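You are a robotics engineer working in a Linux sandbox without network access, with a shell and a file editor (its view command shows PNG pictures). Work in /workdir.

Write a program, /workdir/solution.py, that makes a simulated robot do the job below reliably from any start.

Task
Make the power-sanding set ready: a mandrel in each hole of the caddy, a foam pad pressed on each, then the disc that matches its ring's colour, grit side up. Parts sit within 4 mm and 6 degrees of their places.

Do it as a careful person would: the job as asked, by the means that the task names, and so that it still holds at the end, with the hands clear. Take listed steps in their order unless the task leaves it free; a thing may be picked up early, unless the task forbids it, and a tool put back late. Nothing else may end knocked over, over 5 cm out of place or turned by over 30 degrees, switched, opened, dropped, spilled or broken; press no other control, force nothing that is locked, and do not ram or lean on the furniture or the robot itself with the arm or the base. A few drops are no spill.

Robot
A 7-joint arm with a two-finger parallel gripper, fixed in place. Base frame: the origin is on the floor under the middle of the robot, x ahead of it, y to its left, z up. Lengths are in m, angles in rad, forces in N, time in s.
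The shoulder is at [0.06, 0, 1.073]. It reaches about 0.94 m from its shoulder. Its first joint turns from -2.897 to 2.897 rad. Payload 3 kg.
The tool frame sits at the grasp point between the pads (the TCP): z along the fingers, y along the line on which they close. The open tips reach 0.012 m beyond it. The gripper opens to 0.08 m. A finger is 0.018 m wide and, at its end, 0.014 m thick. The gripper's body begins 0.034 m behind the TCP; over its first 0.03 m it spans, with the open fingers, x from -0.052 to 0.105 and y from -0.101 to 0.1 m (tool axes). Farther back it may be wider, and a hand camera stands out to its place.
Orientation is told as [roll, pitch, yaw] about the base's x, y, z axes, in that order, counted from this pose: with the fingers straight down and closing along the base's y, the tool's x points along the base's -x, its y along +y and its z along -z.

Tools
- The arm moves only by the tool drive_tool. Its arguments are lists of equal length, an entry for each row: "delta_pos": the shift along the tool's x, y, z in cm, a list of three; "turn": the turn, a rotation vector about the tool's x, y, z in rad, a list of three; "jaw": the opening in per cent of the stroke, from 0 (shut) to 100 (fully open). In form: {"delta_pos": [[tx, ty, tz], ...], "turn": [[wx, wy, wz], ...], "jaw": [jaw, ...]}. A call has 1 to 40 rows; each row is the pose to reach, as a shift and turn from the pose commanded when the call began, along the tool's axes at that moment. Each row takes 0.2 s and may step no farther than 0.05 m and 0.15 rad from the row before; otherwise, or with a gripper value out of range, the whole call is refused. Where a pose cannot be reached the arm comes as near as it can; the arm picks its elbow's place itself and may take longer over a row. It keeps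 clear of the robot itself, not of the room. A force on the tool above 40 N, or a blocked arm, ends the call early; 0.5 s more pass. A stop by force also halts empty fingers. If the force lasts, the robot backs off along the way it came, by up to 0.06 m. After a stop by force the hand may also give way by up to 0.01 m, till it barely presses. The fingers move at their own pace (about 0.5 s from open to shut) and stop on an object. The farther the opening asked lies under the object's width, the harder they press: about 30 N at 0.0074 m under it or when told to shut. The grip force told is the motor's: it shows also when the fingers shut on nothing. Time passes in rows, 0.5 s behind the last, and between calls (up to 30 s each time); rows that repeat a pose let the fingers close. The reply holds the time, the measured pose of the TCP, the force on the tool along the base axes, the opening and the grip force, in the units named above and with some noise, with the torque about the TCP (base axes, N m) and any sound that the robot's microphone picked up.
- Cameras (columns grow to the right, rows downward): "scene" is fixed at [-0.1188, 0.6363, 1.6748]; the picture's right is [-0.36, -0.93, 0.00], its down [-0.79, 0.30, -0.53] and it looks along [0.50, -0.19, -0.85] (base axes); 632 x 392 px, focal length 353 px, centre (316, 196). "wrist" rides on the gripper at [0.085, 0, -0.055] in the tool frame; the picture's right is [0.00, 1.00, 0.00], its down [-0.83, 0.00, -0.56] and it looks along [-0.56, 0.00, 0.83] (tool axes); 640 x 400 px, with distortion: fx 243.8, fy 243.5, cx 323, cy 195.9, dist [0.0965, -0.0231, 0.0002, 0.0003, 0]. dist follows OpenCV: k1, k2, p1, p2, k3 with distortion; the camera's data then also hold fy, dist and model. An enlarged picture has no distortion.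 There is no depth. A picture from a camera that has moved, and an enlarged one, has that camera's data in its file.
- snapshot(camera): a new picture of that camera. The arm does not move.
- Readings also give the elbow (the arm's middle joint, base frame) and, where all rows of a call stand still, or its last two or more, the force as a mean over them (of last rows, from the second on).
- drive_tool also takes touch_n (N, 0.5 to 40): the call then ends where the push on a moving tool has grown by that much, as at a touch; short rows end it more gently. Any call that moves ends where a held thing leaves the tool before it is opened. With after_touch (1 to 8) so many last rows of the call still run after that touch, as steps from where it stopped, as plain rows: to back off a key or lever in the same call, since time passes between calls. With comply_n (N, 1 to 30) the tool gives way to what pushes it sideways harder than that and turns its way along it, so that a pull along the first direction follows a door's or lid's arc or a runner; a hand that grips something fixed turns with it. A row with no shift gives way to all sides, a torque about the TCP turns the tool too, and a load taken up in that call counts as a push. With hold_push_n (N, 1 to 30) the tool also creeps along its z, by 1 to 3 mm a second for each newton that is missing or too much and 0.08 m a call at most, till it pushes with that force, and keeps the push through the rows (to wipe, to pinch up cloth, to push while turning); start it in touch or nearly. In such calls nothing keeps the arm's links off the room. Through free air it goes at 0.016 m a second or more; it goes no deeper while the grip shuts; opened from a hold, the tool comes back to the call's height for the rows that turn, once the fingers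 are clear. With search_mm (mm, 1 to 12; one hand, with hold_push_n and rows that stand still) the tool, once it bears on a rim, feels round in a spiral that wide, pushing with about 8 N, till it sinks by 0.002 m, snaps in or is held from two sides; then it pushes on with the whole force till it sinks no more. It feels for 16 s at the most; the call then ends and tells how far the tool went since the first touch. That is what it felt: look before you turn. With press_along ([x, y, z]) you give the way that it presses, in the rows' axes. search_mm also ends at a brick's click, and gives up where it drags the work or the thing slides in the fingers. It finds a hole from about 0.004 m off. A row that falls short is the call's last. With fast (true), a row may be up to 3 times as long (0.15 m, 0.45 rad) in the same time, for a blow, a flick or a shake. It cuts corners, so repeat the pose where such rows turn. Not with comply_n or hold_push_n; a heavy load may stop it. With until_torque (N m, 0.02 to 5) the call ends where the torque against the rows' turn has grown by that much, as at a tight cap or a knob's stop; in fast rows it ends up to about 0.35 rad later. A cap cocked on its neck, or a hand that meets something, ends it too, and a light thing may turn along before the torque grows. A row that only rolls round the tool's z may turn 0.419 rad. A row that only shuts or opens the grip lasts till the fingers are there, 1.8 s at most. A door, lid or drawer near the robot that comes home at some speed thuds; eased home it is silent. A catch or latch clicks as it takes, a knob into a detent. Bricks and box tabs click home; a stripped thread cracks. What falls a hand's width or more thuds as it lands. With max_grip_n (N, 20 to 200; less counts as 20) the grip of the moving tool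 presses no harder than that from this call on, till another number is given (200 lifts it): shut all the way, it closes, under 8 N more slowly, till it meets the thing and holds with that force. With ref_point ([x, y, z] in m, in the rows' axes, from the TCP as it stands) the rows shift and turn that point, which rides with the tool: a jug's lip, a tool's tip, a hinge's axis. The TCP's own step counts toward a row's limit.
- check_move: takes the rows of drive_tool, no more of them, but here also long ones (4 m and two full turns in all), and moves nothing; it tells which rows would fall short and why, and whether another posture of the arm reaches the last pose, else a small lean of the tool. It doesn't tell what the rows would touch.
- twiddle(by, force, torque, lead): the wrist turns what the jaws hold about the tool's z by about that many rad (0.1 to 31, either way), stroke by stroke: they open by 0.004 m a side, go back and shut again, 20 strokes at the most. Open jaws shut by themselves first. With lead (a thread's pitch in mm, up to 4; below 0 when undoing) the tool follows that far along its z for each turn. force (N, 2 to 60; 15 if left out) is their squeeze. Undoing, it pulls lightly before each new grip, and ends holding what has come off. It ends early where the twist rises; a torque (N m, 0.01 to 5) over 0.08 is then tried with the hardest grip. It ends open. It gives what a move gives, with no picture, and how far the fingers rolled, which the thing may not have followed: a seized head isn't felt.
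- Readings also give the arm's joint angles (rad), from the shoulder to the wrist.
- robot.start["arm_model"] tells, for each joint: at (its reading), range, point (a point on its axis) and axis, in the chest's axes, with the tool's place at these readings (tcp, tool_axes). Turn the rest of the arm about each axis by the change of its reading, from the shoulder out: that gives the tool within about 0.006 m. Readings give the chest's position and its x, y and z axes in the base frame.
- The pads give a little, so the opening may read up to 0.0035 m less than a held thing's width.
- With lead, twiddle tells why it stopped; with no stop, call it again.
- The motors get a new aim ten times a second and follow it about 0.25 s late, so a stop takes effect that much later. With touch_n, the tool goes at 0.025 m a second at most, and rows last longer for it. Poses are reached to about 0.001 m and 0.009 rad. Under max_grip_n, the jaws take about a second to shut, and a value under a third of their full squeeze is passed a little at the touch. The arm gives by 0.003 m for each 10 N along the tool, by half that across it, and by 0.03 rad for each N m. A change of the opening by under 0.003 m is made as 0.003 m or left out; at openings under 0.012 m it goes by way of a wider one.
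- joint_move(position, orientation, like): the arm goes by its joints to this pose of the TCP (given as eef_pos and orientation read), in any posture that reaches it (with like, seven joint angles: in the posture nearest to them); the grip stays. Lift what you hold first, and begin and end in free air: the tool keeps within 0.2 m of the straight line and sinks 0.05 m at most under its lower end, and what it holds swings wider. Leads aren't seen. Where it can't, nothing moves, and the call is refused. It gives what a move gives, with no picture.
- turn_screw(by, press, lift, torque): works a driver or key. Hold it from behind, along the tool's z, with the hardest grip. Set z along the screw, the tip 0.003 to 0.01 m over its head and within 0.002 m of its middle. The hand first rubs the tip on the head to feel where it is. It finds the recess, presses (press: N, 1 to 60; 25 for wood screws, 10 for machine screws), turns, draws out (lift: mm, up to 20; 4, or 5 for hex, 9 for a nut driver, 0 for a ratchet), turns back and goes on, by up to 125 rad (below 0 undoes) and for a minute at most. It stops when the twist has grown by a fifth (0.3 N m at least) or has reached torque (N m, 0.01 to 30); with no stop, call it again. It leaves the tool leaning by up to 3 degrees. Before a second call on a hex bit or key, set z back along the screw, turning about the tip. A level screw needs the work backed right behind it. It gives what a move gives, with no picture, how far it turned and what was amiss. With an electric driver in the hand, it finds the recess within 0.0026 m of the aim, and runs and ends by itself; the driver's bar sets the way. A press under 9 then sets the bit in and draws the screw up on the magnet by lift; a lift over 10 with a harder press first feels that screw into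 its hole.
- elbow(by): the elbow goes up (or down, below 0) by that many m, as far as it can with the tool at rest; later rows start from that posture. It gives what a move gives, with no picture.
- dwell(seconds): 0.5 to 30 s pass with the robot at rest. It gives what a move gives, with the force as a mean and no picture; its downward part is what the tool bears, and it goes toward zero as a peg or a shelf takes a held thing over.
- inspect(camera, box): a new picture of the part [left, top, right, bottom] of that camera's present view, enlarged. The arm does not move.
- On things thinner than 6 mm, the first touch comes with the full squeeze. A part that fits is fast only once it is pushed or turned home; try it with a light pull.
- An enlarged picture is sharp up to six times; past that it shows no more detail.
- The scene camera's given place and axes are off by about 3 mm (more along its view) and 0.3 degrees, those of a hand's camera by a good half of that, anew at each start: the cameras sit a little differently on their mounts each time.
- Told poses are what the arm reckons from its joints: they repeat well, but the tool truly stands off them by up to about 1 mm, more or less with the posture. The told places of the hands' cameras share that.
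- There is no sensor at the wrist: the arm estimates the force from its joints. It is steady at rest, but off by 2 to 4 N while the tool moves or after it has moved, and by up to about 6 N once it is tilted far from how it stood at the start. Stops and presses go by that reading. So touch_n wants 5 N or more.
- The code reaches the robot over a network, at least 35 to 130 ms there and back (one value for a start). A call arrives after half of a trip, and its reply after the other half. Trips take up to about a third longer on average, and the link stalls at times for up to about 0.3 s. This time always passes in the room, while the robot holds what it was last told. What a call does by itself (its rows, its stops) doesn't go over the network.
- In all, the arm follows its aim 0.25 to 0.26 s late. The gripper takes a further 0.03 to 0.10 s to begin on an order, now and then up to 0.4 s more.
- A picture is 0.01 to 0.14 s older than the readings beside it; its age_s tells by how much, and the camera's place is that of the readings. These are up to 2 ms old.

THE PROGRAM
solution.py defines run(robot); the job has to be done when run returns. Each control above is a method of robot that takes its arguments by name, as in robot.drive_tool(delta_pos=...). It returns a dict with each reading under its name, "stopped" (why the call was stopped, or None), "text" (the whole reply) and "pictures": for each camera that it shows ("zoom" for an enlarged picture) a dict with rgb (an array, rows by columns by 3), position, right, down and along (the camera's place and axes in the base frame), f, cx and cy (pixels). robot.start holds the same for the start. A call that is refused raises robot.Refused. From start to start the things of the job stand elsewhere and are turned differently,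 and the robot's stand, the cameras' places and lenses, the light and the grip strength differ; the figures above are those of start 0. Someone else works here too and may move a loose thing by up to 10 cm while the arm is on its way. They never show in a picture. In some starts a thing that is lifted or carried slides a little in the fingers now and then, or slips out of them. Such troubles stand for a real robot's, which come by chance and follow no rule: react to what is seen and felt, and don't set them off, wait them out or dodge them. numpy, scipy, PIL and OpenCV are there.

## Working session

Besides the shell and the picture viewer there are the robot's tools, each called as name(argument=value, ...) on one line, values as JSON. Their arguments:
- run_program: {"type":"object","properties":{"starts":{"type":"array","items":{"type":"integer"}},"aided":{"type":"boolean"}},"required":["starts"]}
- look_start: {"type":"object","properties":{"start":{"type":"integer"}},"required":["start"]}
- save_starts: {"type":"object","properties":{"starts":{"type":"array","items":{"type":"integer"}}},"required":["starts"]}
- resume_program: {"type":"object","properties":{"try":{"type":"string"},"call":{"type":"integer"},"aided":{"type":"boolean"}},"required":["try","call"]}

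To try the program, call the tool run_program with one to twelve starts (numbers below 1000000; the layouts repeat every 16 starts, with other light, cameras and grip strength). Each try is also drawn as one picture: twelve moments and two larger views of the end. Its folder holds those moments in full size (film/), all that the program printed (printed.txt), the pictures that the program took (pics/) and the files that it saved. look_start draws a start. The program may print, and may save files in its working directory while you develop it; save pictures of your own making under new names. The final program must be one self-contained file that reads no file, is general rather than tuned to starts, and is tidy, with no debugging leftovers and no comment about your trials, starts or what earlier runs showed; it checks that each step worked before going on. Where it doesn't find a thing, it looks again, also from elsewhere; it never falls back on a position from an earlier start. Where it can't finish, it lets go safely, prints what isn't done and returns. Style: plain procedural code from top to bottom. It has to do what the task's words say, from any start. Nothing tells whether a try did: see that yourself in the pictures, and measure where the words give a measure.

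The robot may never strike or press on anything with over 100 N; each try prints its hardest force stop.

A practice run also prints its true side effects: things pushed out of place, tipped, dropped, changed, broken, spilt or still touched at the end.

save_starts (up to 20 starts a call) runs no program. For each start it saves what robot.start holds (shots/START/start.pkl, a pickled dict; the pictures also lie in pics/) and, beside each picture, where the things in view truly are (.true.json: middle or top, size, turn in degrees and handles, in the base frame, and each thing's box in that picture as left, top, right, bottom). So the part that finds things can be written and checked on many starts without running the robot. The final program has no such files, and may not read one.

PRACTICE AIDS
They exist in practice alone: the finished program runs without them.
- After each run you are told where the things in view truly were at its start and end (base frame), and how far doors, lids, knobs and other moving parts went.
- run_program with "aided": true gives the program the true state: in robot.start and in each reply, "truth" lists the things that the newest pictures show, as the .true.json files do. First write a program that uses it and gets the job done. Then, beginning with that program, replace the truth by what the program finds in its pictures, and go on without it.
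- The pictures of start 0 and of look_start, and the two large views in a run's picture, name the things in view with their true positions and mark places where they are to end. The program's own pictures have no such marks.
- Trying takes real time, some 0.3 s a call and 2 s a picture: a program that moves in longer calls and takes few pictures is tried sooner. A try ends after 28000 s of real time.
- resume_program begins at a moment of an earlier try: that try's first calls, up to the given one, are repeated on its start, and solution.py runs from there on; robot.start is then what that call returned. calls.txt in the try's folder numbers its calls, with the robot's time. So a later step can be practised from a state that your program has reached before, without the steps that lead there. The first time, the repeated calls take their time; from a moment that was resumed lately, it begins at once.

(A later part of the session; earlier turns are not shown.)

```bash
cd /workdir && cat src/a_head.py src/b_see.py
```

```text
"""Makes the power-sanding set ready: six mandrels, then six foam pads, then six discs.

Every part is found in the pictures, measured by fitting its rims to the edges in a close look,
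measured again in the hand, and checked once more where it was put.
"""
from functools import lru_cache
from itertools import product
from types import SimpleNamespace as Record

import cv2
import numpy as np
from scipy.ndimage import maximum_filter1d
from scipy.optimize import linear_sum_assignment
from scipy.spatial.transform import Rotation

UP = np.array([0.0, 0.0, 1.0])

# The parts, in the order in which they go on: the radius and the depth under the top face of each circular edge.
PROFILE = {
    "mandrel": [(0.025, 0.0), (0.025, 0.0014), (0.025, 0.01), (0.0089, 0.0162), (0.0081, 0.0232),
                (0.003, 0.0232), (0.003, 0.0465)],
    "pad": [(0.025, 0.0), (0.025, 0.011), (0.025, 0.0123)],
    "disc": [(0.026, 0.0), (0.026, 0.0038), (0.026, 0.005)],
}
KINDS = list(PROFILE)
THICKNESS = {"mandrel": 0.0096, "pad": 0.012, "disc": 0.005}
RISE = {"mandrel": 0.023, "pad": 0.012, "disc": 0.005}
SHANK = 0.024
HUES = {"red": 3, "yellow": 46, "green": 135, "blue": 215, "purple": 275}
COLOURS = [*HUES, "white"]
KIND_OF = {"black": "mandrel", "orange": "pad", **{colour: "disc" for colour in COLOURS}}
REST_HEIGHT = {"mandrel": 0.047, "pad": 0.012, "disc": 0.02}

# What betrays a part: a patch in a mask, the part's colour and the patch's least half-width. Slim ones stand on edge.
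SLIM = 0.004
SIGNS = [("black", "black", 0.008), *[(colour, colour, 0.011) for colour in ["orange", *COLOURS]],
         ("dim", "black", 0.0065), ("orange", "orange", 0.0035)]
FAINT_SIGNS = [*[(colour, colour, 0.001) for colour in HUES], ("dull", "white", 0.001)]

# The caddy, about the middle of its six holes and with the red ring's row first, and the things around it.
HOLES = np.array([[x, y, 0.0] for y in (0.046, -0.046) for x in (-0.08, 0.0, 0.08)])
RING_RADIUS = 0.034
CADDY_MIDDLE, CADDY_HALF, CADDY_HEIGHT = (0.0, -0.008, 0.0), (0.125, 0.095), 0.036
TRAY_HEIGHT = 0.009
BAR_PITCH, BAR_HALF, BAR_HEIGHT = 0.085, (0.015, 0.071), 0.033
CARD_WIDTH, CARD_HEIGHT, CARD_LEAN = 0.42, 0.275, 0.14
WOOD_HUE, MAT_HUE = 34, 130
WOOD_RGB, RINGS_RGB = np.array([0.49, 0.407, 0.3]), np.array([0.55, 0.52, 0.51])
CELL, SEARCH_STEP = 0.003, 0.002

# Overviews: the direction from the caddy's, the distance from the shoulder and the hand's lean.
STATIONS = [((0.0, 0.6, -0.3), (0.55, 0.6, -0.22), (0.5, 0.54, -0.55), (-0.5, 0.54, -0.55), (-0.55, 0.6, -0.22)),
            ((0.0, 0.54, -0.55), (0.35, 0.7, -0.1), (0.7, 0.55, -0.3), (-0.35, 0.7, -0.1), (-0.7, 0.55, -0.3))]

# The robot.
SHOULDER = np.array([0.06, 0.0, 1.073])
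DOWN = np.diag([-1.0, 1.0, -1.0])
REACH = (0.28, 0.716)
WRIST_MIDDLE, WRIST_RANGE = 0.87, 2.5
STROKE = 0.08
FINGER_END, FINGER_HALF = 0.012, 0.009
MARGIN, WALL_MARGIN = 0.012, 0.05

# How the parts are handled: jaw openings, leans of the hand, and the push that makes a part fast.
OPEN, RELEASE = 0.068, 0.058
GRIP = {"mandrel": 0.032, "pad": 0.035, "disc": 0.046, "shank": 0.002}
GRIP_DEPTH = {"mandrel": 0.003, "pad": 0.006, "disc": 0.0065, "shank": 0.04}
LEANS = np.radians([0, -10, 10, -18, 18, -26, 26, -33, 33, -39, 39, -45, 45, -52])
STEEP_LEANS = np.radians([54, -60, 63, -70, 72, -80, 81, 90])
LYING = {"mandrel": 1.04, "pad": 0.0, "disc": 0.0}
TIPPING = {"mandrel": 1.8, "pad": 1.15, "disc": 1.3}
ROLL_PUSH = 0.004
PRESS = 15

# How far off its place a part may look when it has been put down, and once it is fast.
SLACK, FAST_SLACK = {"mandrel": 0.0027, "pad": 0.0022, "disc": 0.0027}, 0.0034


# ---------------------------------------------------------------- geometry

def changed(record, **fields):
    """A copy of a record with these fields set."""
    return Record(**{**vars(record), **fields})


def unit(v):
    return v / np.linalg.norm(v, axis=-1, keepdims=True)


def turn(rotvec):
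    return Rotation.from_rotvec(rotvec).as_matrix()


def heading(angle):
    return np.array([np.cos(angle), np.sin(angle), 0.0])


def azimuth(point):
    """The direction in which a point lies from the shoulder."""
    return np.arctan2(point[1] - SHOULDER[1], point[0] - SHOULDER[0])


def angle_between(a, b):
    return float(np.arccos(np.clip(a @ b, -1, 1)))


def swing(axis):
    """The rotation vector of the shortest turn that takes the vertical to this axis."""
    side = np.cross(UP, axis)
    size = np.linalg.norm(side)
    return angle_between(UP, axis) * (side / size if size > 1e-9 else heading(0))


def spokes(axis, count):
    """Unit vectors evenly around an axis."""
    angles = (np.arange(count) + 0.5) * 2 * np.pi / count
    return np.stack([np.cos(angles), np.sin(angles), 0 * angles], 1) @ turn(swing(axis)).T


AROUND = spokes(UP, 72)


def box_corners(low, high):
    return np.array([[x, y, z] for x in (low[0], high[0]) for y in (low[1], high[1]) for z in (low[2], high[2])])


def part_at(kind, middle, axis):
    """A part, given by the middle of its wide end and by its axis, which points out of its top face."""
    return Record(kind=kind, top=middle + THICKNESS[kind] / 2 * axis, axis=axis)


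def middle_of(part):
    return part.top - THICKNESS[part.kind] / 2 * part.axis


def part_points(part):
    """Points on the edges of a part."""
    around = spokes(part.axis, 16)
    return np.vstack([part.top - depth * part.axis + radius * around for radius, depth in PROFILE[part.kind]])


# ---------------------------------------------------------------- pictures

def camera_axes(picture):
    return np.array([picture["right"], picture["down"], picture["along"]], float)


def balanced(rgb, gain):
    """Colours with a gain applied. An overexposed channel is raised to what the other two suggest."""
    red, green, blue = np.moveaxis(np.float32(rgb * gain / 255), 2, 0)
    burnt = np.moveaxis(rgb > 250, 2, 0)
    green = np.maximum(green, burnt[1] * blue)
    blue = np.maximum(blue, burnt[2] * green)
    red = np.maximum(red, burnt[0] * (green + 0.85 * np.clip(green - blue, 0, blue)))
    return np.dstack([red, green, blue])


def make_view(picture, gain=1.0, mount=np.zeros(6)):
    """A picture with its colours balanced and its camera's place corrected."""
    axes = camera_axes(picture)
    rgb = cv2.GaussianBlur(balanced(picture["rgb"], gain), (0, 0), 0.9)
    mix = np.float32([[1 / 3, 1 / 3, 1 / 3], [1.3, -1.3, 0], [0.6, 0.6, -1.2]])
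    return Record(eye=np.array(picture["position"]) + mount[:3] @ axes, axes=turn(mount[3:]) @ axes,
                  focal=np.array([picture["f"], picture.get("fy", picture["f"])]),
                  centre=np.array([picture["cx"], picture["cy"]]) - 0.5,
                  dist=picture.get("dist", np.zeros(5)), rgb=rgb, tones=rgb @ mix.T,
                  clear=np.ones(rgb.shape[:2], np.uint8), covers=[])


def project(view, points):
    """Pixel positions of points; those behind the camera land far outside the picture."""
    local = (points - view.eye) @ view.axes.T
    flat = local[..., :2] / np.maximum(local[..., 2:], 0.005)
    r2 = np.minimum((flat ** 2).sum(-1, keepdims=True), 3.0)
    k1, k2, _, _, k3 = view.dist
    return view.centre + view.focal * flat * (1 + r2 * (k1 + r2 * (k2 + r2 * k3)))


def sample(image, pixels):
    """The image's values at a 2-d array of pixel positions, zero outside it."""
    return cv2.remap(image, np.float32(pixels), None, cv2.INTER_LINEAR)


def is_clear(view, pixels):
    height, width = view.clear.shape
    inside = ((pixels > 2) & (pixels < [width - 3, height - 3])).all(-1)
    return inside & (sample(view.clear, pixels.reshape(-1, *pixels.shape[-2:])).reshape(inside.shape) > 0)


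def hide(view, points):
    """Marks the outline of these points as showing nothing of interest."""
    pixels = np.clip(project(view, points), -5000, 5000)
    cv2.fillConvexPoly(view.clear, cv2.convexHull(np.int32(pixels.round())), 0)


def is_covered(view, points):
    """Which points lie behind the top of one of the blocks that are noted as the view's covers."""
    covered = np.zeros(len(points), bool)
    for thing in view.covers:
        beside, _ = offsets_from(thing, at_height(view, points, thing.centre[2]))
        covered |= (beside < 0.002) & (points[:, 2] < thing.centre[2] - 0.003)
    return covered


def level_grid(centre, half, step):
    """A square of points on the level plane through centre, indexed by [y, x]."""
    span = np.arange(-half, half + step / 2, step)
    x, y = np.meshgrid(span, span)
    return np.stack([x, y, 0 * x], -1) + centre


def from_above(view, grid):
    """The picture laid on a level grid: its colours and where it shows anything."""
    pixels = project(view, grid)
    return sample(view.rgb, pixels), is_clear(view, pixels)


def at_height(view, points, height):
    """Where the lines of sight to points meet a level plane."""
    return view.eye + (points - view.eye) * (height - view.eye[2]) / (points[..., 2:] - view.eye[2])


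def disk(radius):
    return cv2.getStructuringElement(cv2.MORPH_ELLIPSE, (2 * int(radius) + 1,) * 2)


def tidy(mask, operation, radius):
    return cv2.morphologyEx(np.uint8(mask), operation, disk(radius)) > 0


def hue_gap(hue, other):
    return np.abs((hue - other + 180) % 360 - 180)


def is_grey(hue, saturation):
    """Whether a colour is grey, or only tinged by the light that the table throws back."""
    return saturation < np.where(hue_gap(hue, WOOD_HUE) < 10, 0.32, 0.24)


def has_colour(rgb, colour):
    """Which pixels may show a part of this colour, in light or in shade."""
    hue, saturation, value = cv2.split(cv2.cvtColor(np.float32(rgb), cv2.COLOR_RGB2HSV))
    if colour == "black":
        return (value < 0.15) | (is_grey(hue, saturation) & (value < 0.42))
    if colour == "white":
        return is_grey(hue, saturation) & (value > 0.24)
    return (hue_gap(hue, HUES.get(colour, WOOD_HUE)) < 25) & (saturation > (0.48 if colour == "orange" else 0.24))


def median_colour(view, points):
    """Hue, saturation and value that the picture shows at these points."""
    pixels = project(view, points)[None]
    rgb = np.median(sample(view.rgb, pixels)[0], axis=0)
    return cv2.cvtColor(np.float32([[rgb]]), cv2.COLOR_RGB2HSV)[0, 0]


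# ---------------------------------------------------------------- fitting models to edges

def nearest_edges(view, pixels, normals, reach):
    """For each pixel, the distance along its normal to the best edge within reach, and its contrast."""
    steps = np.arange(-int(reach) - 3, int(reach) + 4)
    across = normals[:, ::-1] * [1, -1]
    lines = pixels[:, None] + steps[None, :, None] * normals[:, None]
    profile = sum(sample(view.tones, lines + side * across[:, None]) for side in (-1.5, 0, 1.5)) / 3
    slope = np.linalg.norm(profile[:, 2:] - profile[:, :-2], axis=2)
    before, here, after = slope[:, :-2], slope[:, 1:-1], slope[:, 2:]
    contrast = here / (profile[:, 2:-2, 0] + 0.08) * ((here >= before) & (here > after))
    contrast *= is_clear(view, lines[:, 2:-2])
    steps = steps[2:-2]
    best = np.argmax(contrast / (contrast + 0.2) * np.exp(-0.7 * (steps / reach) ** 2), axis=1)
    rows = np.arange(len(best))
    bend = np.minimum(before - 2 * here + after, -1e-9)[rows, best]
    return steps[best] + np.clip(0.5 * (before - after)[rows, best] / bend, -1, 1), contrast[rows, best]


def fit_edges(views, model, start, spread, reaches):
    """Moves a model's parameters until its edges lie on those of the pictures.

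    model(parameters, view) gives points on its edges, their directions and their weights (0 if hidden).
    spread is how far each parameter is expected from start; reaches are the search widths in metres.
    Returns the parameters and the share of the edges that was found.
    """
    values, spread = np.array(start, float), np.array(spread, float)
    share = 0.0
    for reach in reaches:
        slopes, gaps, trust, scales, found, total = [], [], [], [], 0.0, 0.0
        for view in views:
            points, directions, weights = model(values, view)
            pixels = project(view, points)
            use = (weights > 0) & is_clear(view, pixels[None])[0] & ~is_covered(view, points)
            if use.sum() < 8:
                continue
            pixels = pixels[use]
            normals = unit(project(view, (points + 1e-4 * directions)[use]) - pixels)[:, ::-1] * [1, -1]
            size = view.focal[0] / max(np.median((points[use] - view.eye) @ view.axes[2]), 0.02)
            width = max(reach * size, 2.0)
            gap, contrast = nearest_edges(view, pixels, normals, width)
            shifted = [project(view, model(values + step, view)[0][use]) for step in np.diag(spread * 1e-3)]
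            slopes.append(np.stack([((s - pixels) * normals).sum(1) * 1e3 for s in shifted], 1))
            sure = np.clip((contrast - 0.02) / 0.04, 0, 1)
            gaps.append(gap)
            trust.append(weights[use] * sure)
            scales.append(np.full(len(gap), 0.2 + width / 5))
            found += (weights[use] * sure * np.clip(2 - np.abs(gap) / max(0.8, 0.0002 * size), 0, 1)).sum()
            total += weights[use].sum()
        if not slopes:
            return values, 0.0
        slopes, gaps, trust, scales = map(np.concatenate, (slopes, gaps, trust, scales))
        share = found / max(total, 30)
        step = np.zeros(len(values))
        for looseness in (3, 1.5, 1, 1):
            weights = trust / (1 + ((gaps - slopes @ step) / (scales * looseness)) ** 2) ** 2 / (2 * scales) ** 2
            step = np.linalg.solve(slopes.T @ (weights[:, None] * slopes) + np.eye(len(values)),
                                   slopes.T @ (weights * gaps) - (values - start) / spread)
        values = values + step * spread
    return values, share


@lru_cache
def flanks(kind):
    """Radius and depth of points along the steep stretches of a part's profile, two millimetres apart."""
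    profile = np.array(PROFILE[kind])
    return np.vstack([np.linspace(upper, lower, int((lower - upper)[1] / 0.002) + 2)[1:-1]
                      for upper, lower in zip(profile, profile[1:]) if (lower - upper)[1] > abs(lower - upper)[0]])


def part_edges(kind, eye):
    """An upright part's edges about its middle, as seen from eye: its outline counts most."""
    half = THICKNESS[kind] / 2
    profile = np.array([(0.0, 0.0), *PROFILE[kind], (0.0, PROFILE[kind][-1][1])])
    radius, depth = profile[1:-1].T[..., None]
    circles = radius[..., None] * AROUND + (half - depth)[..., None] * UP
    outward, upward = ((eye - circles) * AROUND).sum(2), (eye - circles)[..., 2]
    out, down = np.diff(profile, axis=0).T[..., None]
    facing = np.int32(down[:-1] * outward + out[:-1] * upward > 0) + (down[1:] * outward + out[1:] * upward > 0)
    facing[(facing == 1) & (out[:-1] * down[1:] < down[:-1] * out[1:])] = 0

    toward = eye * [1, 1, 0] + 1e-9
    width, level = flanks(kind).T[..., None]
    cosine = np.minimum(width / np.linalg.norm(toward), 0.99)
    sine = np.sqrt(1 - cosine ** 2)
    lines = [width * (cosine * unit(toward) + sign * sine * np.cross(UP, unit(toward))) + (half - level) * UP
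             for sign in (-1, 1)]

    points = np.vstack([*circles, *lines])
    directions = np.vstack([*[np.cross(UP, AROUND)] * len(circles), [UP] * 2 * len(width)])
    weights = np.append(np.choose(facing, [0.0, 1.0, 0.3]) * radius / radius[0], [sine * (1 - unit(eye)[2] ** 2)] * 2)
    under = -half - points[:, 2]
    crossing = points + (eye - points) * (under / np.maximum(eye[2] - points[:, 2], 1e-6))[:, None]
    weights[(under > 0.001) & (np.linalg.norm(crossing[:, :2], axis=1) < radius[0] + 0.001)] = 0
    return points, directions, weights


def fit_part(views, part, reach=0.006, spread=(0.01, 0.01, 0.01, 0.1, 0.1), across=heading(0), width=None):
    """Fits a part's pose to the pictures.

    spread is how far it may be shifted along, and tilted about, its own axes, of which y lies along across.
    width is what a soft part is squeezed to, roughly along across.
    """
    ahead = unit(np.cross(across, part.axis) + 1e-6)
    frame = np.column_stack([ahead, np.cross(part.axis, ahead), part.axis])

    def pose(values):
        return middle_of(part) + frame @ values[:3], frame @ turn([*values[3:5], 0])

    def model(values, view):
        middle, shape = pose(values)
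        if width:
            line = heading(np.pi / 2 + values[6])
            shape = shape @ (np.eye(3) + np.outer(line, line) * (values[5] / PROFILE[part.kind][0][0] / 2 - 1))
        points, directions, weights = part_edges(part.kind, np.linalg.solve(shape, view.eye - middle))
        return middle + points @ shape.T, directions @ shape.T, weights

    start, spread = ([0] * 5 + [width, 0], [*spread, 0.0001, 0.1]) if width else ([0] * 5, spread)
    values, share = fit_edges(views, model, start, spread, [*np.geomspace(reach, 0.0005, 6), 0.0004, 0.0004])
    middle, axes = pose(values)
    return changed(part_at(part.kind, middle, axes[:, 2]), share=share)


def best_fit(fits):
    return max(fits, key=lambda fit: fit.share)


def hole_places(pose):
    """The holes of a caddy whose pose is x, y, z and yaw."""
    return HOLES @ turn(pose[3] * UP).T + pose[:3]


def ring_edges(middles):
    points = np.vstack([middle + RING_RADIUS * AROUND for middle in middles])
    return points, np.tile(np.cross(UP, AROUND), (len(middles), 1)), np.ones(len(points))


def fit_caddy(views, pose, reach=0.012, height_spread=0.02):
    return fit_edges(views, lambda values, view: ring_edges(hole_places(values)), pose,
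                     [0.02, 0.02, height_spread, 0.1], np.geomspace(reach, 0.0006, 8))


def fit_mount(views, pose):
    """Finds the caddy's pose together with how the hand's camera sits on its mount."""
    def model(values, view):
        points, directions, weights = ring_edges(hole_places(values))
        local = ((points - view.eye) @ view.axes.T - values[4:7]) @ turn(values[7:]).T
        return view.eye + local @ view.axes, directions, weights

    values, share = fit_edges(views, model, [*pose, *np.zeros(6)], [0.02] * 3 + [0.1] + [0.002] * 3 + [0.003] * 3,
                              np.geomspace(0.008, 0.0005, 9))
    return values[:4], values[4:], share


def edge_field(view, grid):
    """How the edges run at the points of a grid: their doubled angle, as two images."""
    tones = sample(view.tones, project(view, grid))
    gx, gy = cv2.Sobel(tones, -1, 1, 0) / 8, cv2.Sobel(tones, -1, 0, 1) / 8
    power = (gx ** 2 + gy ** 2).sum(2) + (0.04 * (tones[..., 0] + 0.1)) ** 2
    return np.dstack([(gx ** 2 - gy ** 2).sum(2), 2 * (gx * gy).sum(2)]) / power[..., None]


@lru_cache
def templates(kind):
    """Axes all round, and for each the edge field of a part that is seen from straight above."""
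    count, half, eye = 300, 22, 0.25 * UP
    levels = 1 - (2 * np.arange(count if kind == "mandrel" else count // 2 + 8) + 1) / count
    axes = [np.sqrt(1 - z ** 2) * heading(2.4 * index) + z * UP for index, z in enumerate(levels)]
    fields = []
    for axis in axes:
        frame = turn(swing(axis))
        points, directions, weights = part_edges(kind, eye @ frame)
        points, (dx, dy, _) = points @ frame.T, frame @ directions.T
        flat = points[:, :2] * eye[2] / (eye[2] - points[:, 2:])
        column, row = np.int32(flat / SEARCH_STEP + half + 0.5).clip(0, 2 * half).T
        length = np.hypot(dx, dy) + 1e-9
        field = np.zeros((2 * half + 1, 2 * half + 1, 2), np.float32)
        np.add.at(field, (row, column), np.stack([dy ** 2 - dx ** 2, -2 * dx * dy], 1) * (weights / length)[:, None])
        fields.append(cv2.GaussianBlur(field, (0, 0), 0.6) / (weights @ length + 40))
    return np.array(axes), np.array(fields)


def search_part(view, kind, colour, point, heights):
    """The likeliest poses, in any posture, of a part that shows near a point and lies between two heights."""
    axes, fields = templates(kind)
    frame = turn(swing(unit(view.eye - point)))
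    size, slack = fields.shape[1], 12
    offsets = level_grid(np.zeros(3), (size // 2 + slack) * SEARCH_STEP, SEARCH_STEP) @ frame.T
    far, near = (np.linalg.norm(at_height(view, point, height) - view.eye)
                 for height in np.minimum(heights, view.eye[2] - 0.03))
    guesses = []
    for distance in np.geomspace(near, far, int(np.log(far / near) / 0.08) + 2):
        grid = view.eye - distance * frame[:, 2] + offsets
        field = edge_field(view, grid) * is_clear(view, project(view, grid))[..., None]
        windows = np.lib.stride_tricks.sliding_window_view(field, fields.shape[1:])
        scores = windows.reshape(-1, fields[0].size) @ fields.reshape(len(axes), -1).T
        inner = np.s_[size // 2:-(size // 2), size // 2:-(size // 2)]
        coloured = cv2.blur(np.float32(has_colour(from_above(view, grid)[0], colour)), (5, 5))
        scores *= np.clip(2 * coloured[inner], 0, 1).reshape(-1, 1)
        middles = grid[inner].reshape(-1, 3)
        guesses += [(scores[:, k].max(), middles[scores[:, k].argmax()], frame @ axes[k])
                    for k in np.argsort(-scores.max(0))[:12]]
    chosen = []
    for _, middle, axis in sorted(guesses, key=lambda guess: -guess[0]):
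        if all(angle_between(axis, other.axis) > 0.25 or np.linalg.norm(middle - middle_of(other)) > 0.025
               for other in chosen):
            chosen.append(part_at(kind, middle, axis))
    return chosen[:7]


def search_caddy(view, centre, half, heights):
    """Looks for the pattern of six rings on level planes. Returns the best pose and its share of edges."""
    step = 0.003
    offsets = level_grid(np.zeros(3), RING_RADIUS + 3 * step, step)
    ring = np.exp(-0.5 * ((np.linalg.norm(offsets, axis=2) - RING_RADIUS) / (0.7 * step)) ** 2)
    double = 2 * np.arctan2(offsets[..., 1], offsets[..., 0])
    yaws = np.radians(np.arange(0, 180, 2))
    patterns = np.array([hole_places(np.array([0, 0, 0, yaw])) for yaw in yaws])
    guesses = []
    for height in heights:
        grid = level_grid(np.array([*centre[:2], height]), half, step)
        field = edge_field(view, grid)
        response = (cv2.filter2D(field[..., 0], -1, ring * np.cos(double))
                    + cv2.filter2D(field[..., 1], -1, ring * np.sin(double))) / np.float32(ring.sum())
        near = cv2.dilate(response, disk(1))
        peaks = np.flatnonzero(response == cv2.dilate(response, disk(8)))
        peaks = grid.reshape(-1, 3)[peaks[np.argsort(-response.flat[peaks])[:8]]]
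        middles = (peaks[:, None, None] - patterns[None]).reshape(-1, 3)
        turns = np.broadcast_to(np.arange(len(yaws))[None, :, None], (len(peaks), len(yaws), 6)).ravel()
        scores = sample(near, (middles[:, None] + patterns[turns] - grid[0, 0])[..., :2] / step).mean(1)
        best = np.argmax(scores)
        guesses.append((scores[best], [*middles[best], yaws[turns[best]]]))
    fits = [fit_caddy([view], pose, 0.008) for _, pose in sorted(guesses, reverse=True)[:3]]
    return max(fits, key=lambda fit: fit[1])
```

```bash
cd /workdir && cat src/c_find.py
```

```text
# ---------------------------------------------------------------- finding things

def block(centre, yaw=0.0, half=(0.0, 0.0), radius=0.0, slope=0.0):
    """Something that stands on the table: a rounded rectangle about centre, which lies in its top."""
    return Record(centre=np.array(centre), yaw=yaw, half=np.array(half), radius=radius, slope=slope)


def block_around(cells, grid):
    """The smallest rectangular block that holds these cells of a grid, with its x along its length."""
    centre, size, angle = cv2.minAreaRect(np.float32(grid[cells][:, :2]))
    return block([*centre, grid[0, 0, 2]], np.radians(angle + 90 * (size[0] < size[1])), np.sort(size)[::-1] / 2)


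def offsets_from(thing, points):
    """How far each point lies beside a block, and how far above it."""
    local = (points - thing.centre) @ turn(thing.yaw * UP)
    x, y = np.abs(local[..., 0]) - thing.half[0], np.abs(local[..., 1]) - thing.half[1]
    beside = np.hypot(np.maximum(x, 0), np.maximum(y, 0)) + np.minimum(np.maximum(x, y), 0) - thing.radius
    return beside, local[..., 2] - thing.slope * local[..., 1]


def gaps_to(thing, points):
    """How far each point stays clear of a block."""
    beside, above = offsets_from(thing, points)
    return np.maximum(beside, above / np.hypot(1, thing.slope))


def blobs(mask, least):
    """The connected pieces of a mask that have at least so many cells."""
    count, labels, stats, _ = cv2.connectedComponentsWithStats(np.uint8(mask))
    return [labels == label for label in range(1, count) if stats[label, cv2.CC_STAT_AREA] >= least]


def colour_masks(job, view, grid):
    """Sorts the cells of a level grid by the colour that the view shows there, judged against the table's."""
    rgb, seen = from_above(view, grid)
    hue, saturation, value = cv2.split(cv2.cvtColor(rgb, cv2.COLOR_RGB2HSV))
    around = level_grid(np.array([*view.eye[:2], job.table]), 0.5, 0.01)
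    rgb, usable = from_above(view, around)
    hsv = cv2.cvtColor(rgb, cv2.COLOR_RGB2HSV)[usable & (gaps_to(caddy_block(job), around) > 0.02)]
    wooden = hsv[(hue_gap(hsv[:, 0], WOOD_HUE) < 12) & (hsv[:, 1] > 0.2) & (hsv[:, 1] < 0.5) & (hsv[:, 2] > 0.2)]
    wood = np.median(wooden, axis=0) if len(wooden) > 20 else (WOOD_HUE, 0.4, 0.5)
    light = value / wood[2]
    masks = {name: (hue_gap(hue, middle) < 18) & (saturation > 0.3) & (light > 0.5) for name, middle in HUES.items()}
    masks["yellow"] &= (hue > wood[0] + 7) & (saturation > 0.5)
    masks["white"] = (saturation < 0.14) & (light > 1.15)
    masks["pale"] = (saturation < 0.16) & (light > 0.9)
    masks["dull"] = (saturation < 0.7 * wood[1]) & (light > 0.7)
    masks["black"] = (saturation < 0.18) & (light < 0.42)
    masks["dim"] = (saturation < 0.75 * wood[1]) & (light < 0.68) & ((hue_gap(hue, MAT_HUE) > 70) | (saturation < 0.03))
    masks["orange"] = (hue_gap(hue, wood[0]) < 7) & (saturation > wood[1] + 0.1) & (light > 0.6)
    masks["wood"] = (hue_gap(hue, wood[0]) < 12) & (saturation > 0.2) & (light > 0.8)
    masks["mat"] = (hue_gap(hue, MAT_HUE) < 70) & (saturation > 0.03) & (saturation < 0.3) & (abs(light - 0.65) < 0.3)
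    return {name: mask & seen for name, mask in masks.items()}


def caddy_block(job):
    return block(job.caddy[:3] + turn(job.caddy[3] * UP) @ CADDY_MIDDLE, job.caddy[3], CADDY_HALF)


def ring_samples(views, pose):
    """The red, green and blue that the views show in each of the caddy's rings."""
    circles = hole_places(pose)[:, None] + 0.6 * RING_RADIUS * spokes(UP, 24)
    samples = np.hstack([sample(view.rgb, project(view, circles)) for view in views])
    shown = np.hstack([is_clear(view, project(view, circles)) for view in views])
    return np.array([np.median(ring[seen] if seen.any() else ring, axis=0) for ring, seen in zip(samples, shown)])


def read_rings(views, pose):
    """The names of the rings' colours."""
    hue, saturation, _ = cv2.cvtColor(np.float32([ring_samples(views, pose)]), cv2.COLOR_RGB2HSV)[0].T
    costs = [hue_gap(hue, middle) + 90 * (saturation < 0.15) for middle in HUES.values()] + [200 * saturation]
    return [COLOURS[index] for index in linear_sum_assignment(np.transpose(costs))[1]]


def read_light(job, view):
    """The gain that evens out the light in an unbalanced view: roughly by the rings, then by the table's wood."""
    gain = RINGS_RGB / ring_samples([view], job.caddy).mean(0)
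    grid = level_grid(np.array([*job.caddy[:2], job.table]), 0.5, 0.01)
    rgb, seen = from_above(view, grid)
    hue, saturation, value = cv2.split(cv2.cvtColor(np.float32(rgb * gain), cv2.COLOR_RGB2HSV))
    wooden = (seen & (gaps_to(caddy_block(job), grid - UP) > 0.03) & (rgb.max(2) < 0.97)
              & (hue_gap(hue, WOOD_HUE) < 14) & (np.abs(saturation - 0.39) < 0.17) & (value > 0.3))
    return WOOD_RGB / np.median(rgb[wooden], axis=0) if wooden.sum() > 100 else gain


def vote(job, views, height, colour, rivals):
    """A level grid round the caddy, and the cells that more views show in this colour than in a rival one."""
    grid = level_grid(np.array([*job.caddy[:2], job.table + height]), 0.7, CELL)
    masks = [colour_masks(job, view, grid) for view in views]
    return grid, sum(np.int32(mask[colour]) - sum(mask[rival] for rival in rivals) for mask in masks) > 0


def find_card(job, views):
    """The instruction card, found by its lower edge, as a sloping block; None if it doesn't show."""
    grid, paper = vote(job, views, 0.0, "pale", ["wood"])
    paper = np.float32(tidy(paper, cv2.MORPH_CLOSE, 2))
    offsets = level_grid(np.zeros(3), 80 * CELL, CELL)
    ahead = azimuth(job.caddy)
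    best = (0.5, None, None)
    for yaw in ahead + np.radians(np.arange(-40, 40, 1.5)):
        along, back = np.abs(offsets @ heading(yaw - np.pi / 2)), offsets @ heading(yaw)
        inside = (along < CARD_WIDTH / 2) & (back >= 0) & (back < 0.01)
        outside = (along < CARD_WIDTH / 2 + 0.02) & (np.abs(back) < 0.01) & ~inside
        scores = cv2.filter2D(paper, -1, inside / inside.sum() - 1.5 * outside / outside.sum())
        if scores.max() > best[0]:
            best = (scores.max(), yaw, grid.reshape(-1, 3)[np.argmax(scores)])
    _, yaw, foot = best
    if foot is None:
        return None
    middle = foot + (CARD_LEAN * heading(yaw) + CARD_HEIGHT * UP) / 2
    return block(middle, yaw - np.pi / 2, [CARD_WIDTH / 2 + 0.005, CARD_LEAN / 2], 0.0, CARD_HEIGHT / CARD_LEAN)


def card_corners(card):
    corners = box_corners([*-card.half, 0], [*card.half, 0])
    corners[:, 2] = card.slope * corners[:, 1]
    return corners @ turn(card.yaw * UP).T + card.centre


def find_rack(grid, wood, tray):
    """The three wooden bars of the mandrels' rack, if a tray holds them."""
    def score(middle):
        return sample(wood, (middle + cells - grid[0, 0])[..., :2] / CELL).mean()

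    frame = turn(tray.yaw * UP)
    bars = np.outer([-BAR_PITCH, 0, BAR_PITCH], frame[:, 0])
    cells = bars[:, None] + (level_grid(np.zeros(3), 1, 0.125) * [*BAR_HALF, 0]).reshape(-1, 3) @ frame.T
    middle = max(level_grid(np.array([*tray.centre[:2], grid[0, 0, 2]]), 0.012, 0.002).reshape(-1, 3), key=score)
    return [block(middle + bar, tray.yaw, BAR_HALF) for bar in bars] if score(middle) > 0.45 else []


def find_trays(job, views):
    """Blocks for the trays and for the rack in one of them."""
    grid, mat = vote(job, views, TRAY_HEIGHT, "mat", ["wood"])
    mat = tidy(tidy(mat, cv2.MORPH_OPEN, 2), cv2.MORPH_CLOSE, 0.035 / CELL)
    trays = [block_around(cells, grid) for cells in blobs(mat, 0.015 / CELL ** 2)]
    trays = [block(tray.centre, tray.yaw, tray.half + 0.005) for tray in trays if tray.half[0] < 0.22]
    grid, wood = vote(job, views, BAR_HEIGHT, "wood", ["mat"])
    return trays + [bar for tray in trays for bar in find_rack(grid, np.float32(wood), tray)]


def find_table(job, views):
    """The table's top, as far as the views show it."""
    grid, wood = vote(job, views, 0.0, "wood", ["black"])
    wood = tidy(tidy(wood, cv2.MORPH_OPEN, 3), cv2.MORPH_CLOSE, 0.03 / CELL)
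    return block_around(max(blobs(wood, 1), key=np.sum), grid)


def walls_at(tabletop):
    """Tall blocks at the table's two ends, where a wall or a machine may stand."""
    beyond = (tabletop.half[0] + 1) * heading(tabletop.yaw)
    return [block(tabletop.centre + side * beyond + 2 * UP, tabletop.yaw, [1 + WALL_MARGIN, 2]) for side in (-1, 1)]


def inside_table(job, points):
    """How far points lie within the table's edges."""
    return -offsets_from(job.tabletop, points)[0]


def nearest_hue(hue, hues):
    return min(hues, key=lambda colour: hue_gap(hue, hues[colour]))


def face_colour(view, part):
    """The colour of the face that a part turns to the camera."""
    hue, saturation, value = median_colour(view, middle_of(part) + 0.016 * spokes(part.axis, 24))
    if value >= 0.15 and not is_grey(hue, saturation):
        return nearest_hue(hue, {**HUES, "orange": WOOD_HUE})
    if value > (0.42 if part.kind == "mandrel" else 0.28):
        return "white"
    return "mat" if hue_gap(hue, MAT_HUE) < 55 and saturation > 0.03 else "black"


def shows_back(view, part):
    """Whether a pad or a disc turns its back, which is pale, to the camera."""
    return part.kind != "mandrel" and part.axis @ unit(view.eye - part.top) < -0.35


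def colour_shown(view, part):
    return "white" if shows_back(view, part) else part.colour


def fit_resting(job, views, part):
    """Fits a loose part, and marks the fit down if it sinks into the table, floats, or lacks the part's colour."""
    covers = [thing for thing in [*job.trays, caddy_block(job)]
              if thing.centre[2] > job.table + 0.02 and gaps_to(thing, middle_of(part)) < 0.05]
    fit, view = fit_part([changed(view, covers=covers) for view in views], part), views[-1]
    face = middle_of(fit) + np.linspace(0.004, 0.022, 4)[:, None, None] * spokes(fit.axis, 16)
    face = sample(view.rgb, project(view, face))
    if (fit.kind == "pad" and abs(fit.axis[2]) < 0.5 and abs(fit.axis @ unit(view.eye - fit.top)) > 0.35
            and shows_back(view, fit) == (has_colour(face, "orange").mean() > 0.5)):
        vars(fit).update(vars(part_at("pad", middle_of(fit), -fit.axis)))
    points, doubt = part_points(fit), 0.025 * np.linalg.norm(view.eye - fit.top)
    itself = [other for other in job.loose if other.kind == part.kind and np.linalg.norm(other.top - part.top) < 0.03]
    afloat = min(gaps_to(thing, points).min() for thing in obstacles(job, itself)) - 0.012
    sunk = job.table - points[:, 2].min()
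    fit.colour = part.colour
    filled = has_colour(face, colour_shown(view, fit)).mean()
    fit.share -= 15 * max(sunk - doubt, afloat - doubt, 0) + max(0.7 - filled, 0)
    fit.top = at_height(view, fit.top, fit.top[2] + max(sunk, 0))
    fit.whole = is_clear(view, project(view, points)[None]).mean() > 0.9
    fit.trust = fit.share - np.linalg.norm(view.eye - fit.top) + 0.3 * fit.whole
    return fit


def measure_part(job, views, part):
    """Fits a part from where it is believed to be; if that fits badly, searches all postures and their look-alikes."""
    def fit_from(middle, axis):
        return fit_resting(job, views, changed(part_at(part.kind, middle, side * axis), colour=part.colour))

    view, best = views[-1], fit_resting(job, views, part)
    if best.share > 0.85:
        return best
    side = -1 if shows_back(view, part) else 1
    heights = job.table + np.array([0.003, 0.085])
    guesses = search_part(view, part.kind, colour_shown(view, part), middle_of(part), heights)
    found = sorted((fit_from(middle_of(guess), guess.axis) for guess in guesses), key=lambda fit: -fit.share)[:2]
    middle = middle_of(found[0])
    upright = [fit_from(at_height(view, middle, job.table + REST_HEIGHT[part.kind]), UP), fit_from(middle, UP)]
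    for fit in found[:]:
        axis, sight = side * fit.axis, unit(view.eye - middle_of(fit))
        mirrored = 2 * (axis @ sight) * sight - axis
        twins = [mirrored, -mirrored, -axis] if part.kind == "mandrel" else [mirrored]
        found += [fit_from(middle_of(fit), twin) for twin in twins]
    for fit in upright:
        if fit.share > best.share + 0.04:
            best = fit
    fit = best_fit(found)
    return fit if fit.share > best.share + max(0.04, 0.25 * np.linalg.norm(view.eye - middle) - 0.02) else best


def is_wanted(job, colour):
    """Whether a face of this colour may belong to a part that is not yet in place; a white one may be any back."""
    kind = KIND_OF[colour]
    stacks = [job.stacks[job.rings.index(colour)]] if colour in HUES else job.stacks
    return any(len(stack) <= KINDS.index(kind) for stack in stacks)


def patches(mask, grid, narrowest):
    """The middles of a mask's patches that may be parts. A slim patch must also be as long as a part is wide."""
    mask = tidy(mask, cv2.MORPH_CLOSE, 1)
    depth = cv2.GaussianBlur(cv2.distanceTransform(np.uint8(mask), cv2.DIST_L2, 5), (0, 0), 1.5) * SEARCH_STEP
    if narrowest < SLIM:
        blocks = [block_around(cells, grid) for cells in blobs(mask, 50) if depth[cells].max() > narrowest]
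        return [patch.centre for patch in blocks if 0.02 < patch.half[0] < 0.032]
    return grid[(depth == cv2.dilate(depth, disk(10))) & (depth > narrowest) & (depth < 0.04)]


def stacked_parts(job):
    return [part for stack in job.stacks for part in stack]


def behind(view, grid, clouds):
    """The cells of a grid that a view shows behind any of these clouds of points."""
    view = changed(view, clear=np.ones_like(view.clear))
    for points in clouds:
        hide(view, points)
    return ~is_clear(view, project(view, grid))


def accounted_for(job, view, grid, colour):
    """The cells in which a view shows a ring of this colour, or a part of this colour that is in its place."""
    cells = behind(view, grid, [part_points(part) for part in stacked_parts(job) if part.colour == colour])
    if colour in job.rings:
        ring = hole_places(job.caddy)[job.rings.index(colour)] + (RING_RADIUS + 0.002) * AROUND
        cells |= behind(view, grid, [ring]) & ~behind(view, grid, map(part_points, stacked_parts(job)))
    return cells


def spot_parts(job, view, centre, half):
    """The parts that a view shows within a square about centre."""
    grid = level_grid(np.array([*centre[:2], job.table + 0.025]), half, SEARCH_STEP)
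    masks = colour_masks(job, view, grid)
    parts = []
    for sign, colour, narrowest in SIGNS + FAINT_SIGNS * (job.sought == "disc"):
        if not is_wanted(job, colour):
            continue
        kind, slim = KIND_OF[colour], narrowest < SLIM
        for point in patches(masks[sign] & ~accounted_for(job, view, grid, colour), grid, narrowest):
            taken = any(np.linalg.norm(at_height(view, middle_of(other), point[2]) - point) < 0.025 for other in parts)
            if taken or inside_table(job, point) < -0.03 or (slim and gaps_to(caddy_block(job), point) < 0.02):
                continue
            part = part_at(kind, at_height(view, point, job.table + REST_HEIGHT[kind]), UP)
            part.colour = colour
            part = measure_part(job, [view], part)
            if (part.share > (0.75 if slim else 0.6) and face_colour(view, part) == colour_shown(view, part)
                    and inside_table(job, at_height(view, middle_of(part), job.table)) > 0.01
                    and middle_of(part)[2] - job.table < 0.11 and all(gaps_to(wall, part.top) > 0 for wall in job.walls)
                    and all(np.linalg.norm(middle_of(part) - middle_of(other)) > 0.02 for other in parts)):
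                parts.append(part)
    return parts
```

```bash
cd /workdir && cat src/d_move.py
```

```text
# ---------------------------------------------------------------- the hand and the room it needs

def hand_boxes(opening):
    """Boxes round the hand in the tool's frame, each with the spacing of its sample points: fingers first."""
    boxes = []
    for side in (-1, 1):
        inner = side * opening / 2
        boxes += [([-FINGER_HALF, inner, -0.008], [FINGER_HALF, inner + side * 0.014, FINGER_END], 0.007),
                  ([-0.012, inner, -0.034], [0.012, inner + side * 0.028, -0.008], 0.01)]
    return boxes + [([-0.054, -0.105, -0.11], [0.035, 0.105, -0.032], 0.02),
                    ([0.035, -0.028, -0.11], [0.11, 0.028, -0.031], 0.02),
                    ([-0.075, -0.1, -0.26], [0.075, 0.1, -0.11], 0.05)]


def hand_points(opening):
    points = []
    for low, high, spacing in hand_boxes(opening):
        lines = [np.linspace(a, b, int(np.ceil(abs(b - a) / spacing)) + 1) for a, b in zip(low, high)]
        cloud = np.stack(np.meshgrid(*lines), -1).reshape(-1, 3)
        points.append(cloud[(np.isclose(cloud, low) | np.isclose(cloud, high)).any(1)])
    return np.vstack(points)


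def fingertips(job):
    """Points along the inner edges of the fingers' ends, in the tool's frame."""
    half = job.reading["gripper_width"] / 2
    return np.array([[x, y, FINGER_END] for x in np.linspace(-FINGER_HALF, FINGER_HALF, 7) for y in (-half, half)])


def part_block(part):
    points = part_points(part)
    centre = (points.min(0) + points.max(0)) / 2
    return block([*centre[:2], points[:, 2].max()], radius=np.linalg.norm((points - centre)[:, :2], axis=1).max())


def obstacles(job, spare=()):
    """All that stands on the table, as blocks, but for the parts to spare."""
    parts = [part for part in job.loose if part.share > 0.7 and is_wanted(job, part.colour)] + stacked_parts(job)
    blocks = [block([0, 0, job.table], half=[2, 2]), *job.trays]
    if job.caddy is not None:
        blocks.append(caddy_block(job))
    blocks += [part_block(part) for part in parts if not any(part is other for other in spare)]
    if job.card:
        blocks.append(block(job.card.centre + 0.015 * UP, job.card.yaw, job.card.half, 0.005, job.card.slope))
    return blocks


def clearances(blocks, opening, poses):
    """The gap between the hand and each block, for each pose of the hand: [block, pose]."""
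    positions, axes = map(np.array, zip(*poses))
    cloud = np.einsum("pij,nj->pni", axes, hand_points(opening)) + positions[:, None]
    near = [thing for thing in blocks if gaps_to(thing, positions).min() < 0.3]
    return np.array([gaps_to(thing, cloud).min(1) for thing in near] + [np.ones(len(positions))])


def stretch_of(position, axes):
    """How far the wrist is from the shoulder with the tool at this pose."""
    wrist = position - 0.207 * axes[:, 2] - SHOULDER
    return np.hypot(wrist @ axes[:, 2], np.linalg.norm(np.cross(wrist, axes[:, 2])) - 0.088)


def coordinates(position, axes):
    """A pose as its position, its tilt and its yaw, which is counted within the wrist's range."""
    tilt = swing(-axes[:, 2])
    level = turn(-tilt) @ axes @ DOWN
    middle = azimuth(position) + WRIST_MIDDLE
    yaw = middle + (np.arctan2(level[1, 0], level[0, 0]) - middle + np.pi) % (2 * np.pi) - np.pi
    return np.array([*position, *tilt, yaw])


def pose_at(values):
    return values[:3], turn(values[3:6]) @ turn(values[6] * UP) @ DOWN


def rotation_between(axes, other):
    return Rotation.from_matrix(axes.T @ other).as_rotvec()


def leaning(point, lean):
    """A grip: an upright thing with its top at this point of the tool's frame, the hand leaning against it."""
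    return Record(top=np.array(point, float), axis=np.array([-np.sin(lean), 0.0, -np.cos(lean)]))


def best_pose(job, grip, top, axis, opening, blocks, prefer=None):
    """The hand's best pose that brings a grip onto top and axis, of all turns about that axis; None if none is."""
    upright = turn(-swing(DOWN @ grip.axis)) @ DOWN
    prefer = coordinates(job.position, job.axes)[6] - azimuth(job.position) if prefer is None else prefer
    options = []
    for spin in np.radians(np.arange(0, 360, 7.5)):
        axes = turn(swing(axis)) @ turn(spin * UP) @ upright
        position = top - axes @ grip.top
        yaw = coordinates(position, axes)[6] - azimuth(position)
        stretch = stretch_of(position, axes)
        failed = any(np.linalg.norm(position - other.position) < 0.03
                     and np.linalg.norm(rotation_between(axes, other.axes)) < 0.3 for other in job.out_of_reach)
        if REACH[0] < stretch < REACH[1] and abs(yaw - WRIST_MIDDLE) < WRIST_RANGE and axes[2, 2] < -0.4 and not failed:
            wrist_bend = 1.5 * (stretch - 0.15) - np.arcsin(axes[:, 2] @ heading(azimuth(position)))
            cost = (np.exp((stretch - REACH[1]) / 0.005) + 3 * max(0.2 - wrist_bend, 0) + 0.08 * abs(yaw - prefer)
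                    + 0.02 * (yaw - WRIST_MIDDLE) ** 2 + 8 * axes[2, 1] ** 2)
            options.append(Record(position=position, axes=axes, cost=cost))
    if not options:
        return None
    gaps = clearances(blocks + job.walls, opening, [(option.position, option.axes) for option in options])
    for option, crowding, gap in zip(options, 2 * np.exp(-np.maximum(gaps, -0.03) / 0.003).sum(0), gaps.min(0)):
        option.cost, option.gap = option.cost + crowding, gap
    best = min(options, key=lambda option: option.cost)
    return best if best.gap > -0.003 else None


# ---------------------------------------------------------------- moving

def note(job, reply):
    job.reading = reply
    job.position = np.array(reply["eef_pos"], float)
    job.axes = Rotation.from_euler("xyz", reply["orientation"]).as_matrix() @ DOWN


def rows_to(job, poses):
    turns = [np.zeros(3)]
    for _, axes in poses:
        short = rotation_between(job.axes, axes)
        long = short - 2 * np.pi * unit(short + 1e-9)
        turns.append(min(short, long, key=lambda way: np.linalg.norm(way - turns[-1])))
    return dict(delta_pos=[(100 * (position - job.position) @ job.axes).tolist() for position, _ in poses],
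                turn=np.array(turns[1:]).tolist(), jaw=[100 * job.jaw / STROKE] * len(poses))


def drive(job, poses, **options):
    """Runs the tool through these poses. Returns whether it went all the way."""
    for first in range(0, len(poses), 20):
        batch = poses[first:first + 20]
        try:
            note(job, job.robot.drive_tool(**rows_to(job, batch), **options))
        except job.robot.Refused:
            return False
        if job.reading["stopped"] or np.linalg.norm(job.position - batch[-1][0]) > 0.015:
            return False
    return True


def steps_through(stations, step):
    """Coordinates that lead on from the first station through the others, and rest at the last."""
    steps = []
    for start, end in zip(stations, stations[1:]):
        change = np.abs(end - start)
        count = int(np.ceil(max(np.linalg.norm(change[:3]) / step, (np.linalg.norm(change[3:6]) + change[6]) / 0.115)))
        steps += list(np.linspace(start, end, count + 1)[1:])
    return np.array([*steps, stations[-1]])


def move(job, position, axes=None, step=0.04, **options):
    """Goes straight to a pose."""
    stations = [coordinates(job.position, job.axes), coordinates(position, job.axes if axes is None else axes)]
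    return drive(job, [pose_at(values) for values in steps_through(stations, step)], **options)


def stay(job, rows=3, **options):
    """Keeps the pose that is commanded, for the jaws to move or for a steady reading of the force."""
    drive(job, [(job.position, job.axes)] * rows, **options)
    return np.array(job.reading.get("mean force", job.reading["force"]))


def set_jaw(job, *openings):
    """Takes the jaws through these openings, with the hand at rest."""
    job.jaw = openings[-1]
    rows = rows_to(job, [(job.position, job.axes)] * (len(openings) + 3))
    rows["jaw"][:len(openings)] = [100 * float(opening) / STROKE for opening in openings]
    note(job, job.robot.drive_tool(**rows))


def way_to(job, position, axes, radius):
    """Poses that lead to a pose, drawn in to a radius about the shoulder and lifted over what stands on the way.

    A part is carried low, so that it falls only a little way if it slips.
    """
    stations = np.repeat([coordinates(job.position, job.axes), coordinates(position, axes)], 2, axis=0)
    for station in stations[1:3]:
        station[:2] += (SHOULDER[:2] - station[:2]) * max(0, 1 - radius / np.linalg.norm(station[:2] - SHOULDER[:2]))
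    way = np.vstack([stations[0], steps_through(stations, 0.035)])
    points, floor = hand_points(job.jaw), job.table + 0.06
    if job.held:
        way[:-1, 2] = stations[:, 2].min()
        points = np.vstack([points, part_points(job.held)])
        floor = floor if job.held.kind == "mandrel" else job.table + 0.025
    cloud = np.array([points @ frame.T + place for place, frame in map(pose_at, way)])
    needed = np.zeros(len(way))
    for thing in [*obstacles(job), block(floor * UP, half=[2, 2])]:
        beside, above = offsets_from(thing, cloud)
        lifts = np.where(beside < MARGIN, MARGIN * np.hypot(1, thing.slope) - above, -1).max(1)
        needed = np.maximum(needed, way[:, 2] + lifts)
    heights = np.maximum(way[:, 2], maximum_filter1d(needed, 3))
    way[:, 2] = np.minimum(np.maximum.accumulate(heights), np.maximum.accumulate(heights[::-1])[::-1])
    return [pose_at(values) for values in steps_through([stations[0], *way], 0.045)]


def can_reach(job, poses):
    return "would fall short" not in job.robot.check_move(**rows_to(job, poses[::-(len(poses) // 40 + 1)][::-1]))


def high_pose(job, direction, radius=0.56, lean=-0.22):
    """A pose high over the table, above everything on it."""
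    position = np.array([*(SHOULDER + radius * heading(direction))[:2], job.table + 0.39])
    return position, turn(direction * UP) @ DOWN @ turn([0, -lean, 0])


def mend_posture(job):
    """If the empty arm has wound itself up, unwinds it high over the table. Returns whether it did."""
    direction, joints = azimuth(job.position), job.reading["joint angles"]
    slack = np.abs(np.transpose(job.robot.start["arm_model"]["range"]) - joints).min()
    if job.held or (abs(joints[0] - direction) < 1.2 and abs(joints[4]) < 1.8 and slack > 0.1):
        return False
    position, axes = high_pose(job, direction)
    if not drive(job, way_to(job, position, axes, 0.56)):
        move(job, job.position + 0.03 * UP, turn(-swing(-job.axes[:, 2])) @ job.axes)
        move(job, np.array([*job.position[:2], position[2]]))
    try:
        note(job, job.robot.joint_move(position=position.tolist(), like=[direction, 0.2, 0.0, 1.6, 0.0, 1.5, 0.0],
                                       orientation=Rotation.from_matrix(axes @ DOWN).as_euler("xyz").tolist()))
    except job.robot.Refused:
        return False
    return True


def travel(job, position, axes, goal=None):
    """Goes to a pose, or as near above it as is clear, if the arm can then go on to the goal.

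    Returns whether the hand got there.
    """
    goal = goal or Record(position=position, axes=axes)
    for _ in range(2):
        ways = [way_to(job, position, axes, radius) for radius in (1.0, 0.7, 0.55)]
        for way in sorted(ways, key=lambda way: len(way) + 100 * max(place[2] for place, _ in way)):
            if (clearances(job.walls, job.jaw, way).min() > -WALL_MARGIN / 2
                    and can_reach(job, [*way, (goal.position, goal.axes)])):
                return drive(job, way)
        if not mend_posture(job):
            break
    job.out_of_reach.append(goal)
    return False


# ---------------------------------------------------------------- looking

def hand_camera(job):
    """The hand's camera as it stands now, without a picture."""
    return changed(job.camera, eye=job.position + job.axes @ job.camera.eye, axes=job.camera.axes @ job.axes.T)


def look(job, point=None, size=0.048):
    """A picture from the hand's camera, enlarged round a point if one is given, with the fingers masked."""
    if point is None:
        reply = job.robot.snapshot(camera="wrist")
    else:
        camera = hand_camera(job)
        limit = np.array(camera.clear.shape[::-1])
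        pixels = project(camera, point + size * spokes(unit(camera.eye - point), 12))
        low = np.clip(pixels.min(0), 0, limit - 60)
        high = np.clip(pixels.max(0), low + 60, limit)
        reply = job.robot.inspect(camera="wrist", box=np.int32([*low, *high]).tolist())
    picture = reply["pictures"]["wrist" if point is None else "zoom"]
    job.axes = Rotation.from_matrix(camera_axes(picture).T @ job.camera.axes).as_matrix()
    job.position = picture["position"] - job.axes @ job.camera.eye
    view = make_view(picture, job.gain, job.mount)
    for low, high, _ in hand_boxes(job.reading["gripper_width"])[:4]:
        hide(view, box_corners(low, high) @ job.axes.T + job.position)
    if job.card and point is None:
        hide(view, card_corners(job.card))
    return view


def without(view, parts):
    """A view with these parts masked."""
    view = changed(view, clear=view.clear.copy())
    for part in parts:
        hide(view, part_points(part))
    return view


def in_hand(job):
    """The held part, in the base frame, as a list: empty if there is none."""
    held = job.held
    return [Record(kind=held.kind, top=job.position + job.axes @ held.top, axis=job.axes @ held.axis)] if held else []


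def look_from(job, point, distance, lean=0.0, prefer=None, axis=UP):
    """Brings the hand's camera over a point, with the point well clear of the fingers in its picture."""
    ray = np.array([-np.sin(0.42), 0.0, np.cos(0.42)])
    for more in (0.0, 0.05, 0.1, 0.16):
        for change in (0.0, -0.3, 0.3, -0.6):
            grip = leaning(job.camera.eye + (distance + more) * ray, lean + change)
            pose = best_pose(job, grip, point, axis, job.jaw, obstacles(job), prefer)
            if pose and pose.gap > 0.008 and travel(job, pose.position, pose.axes):
                return True
    return False
```

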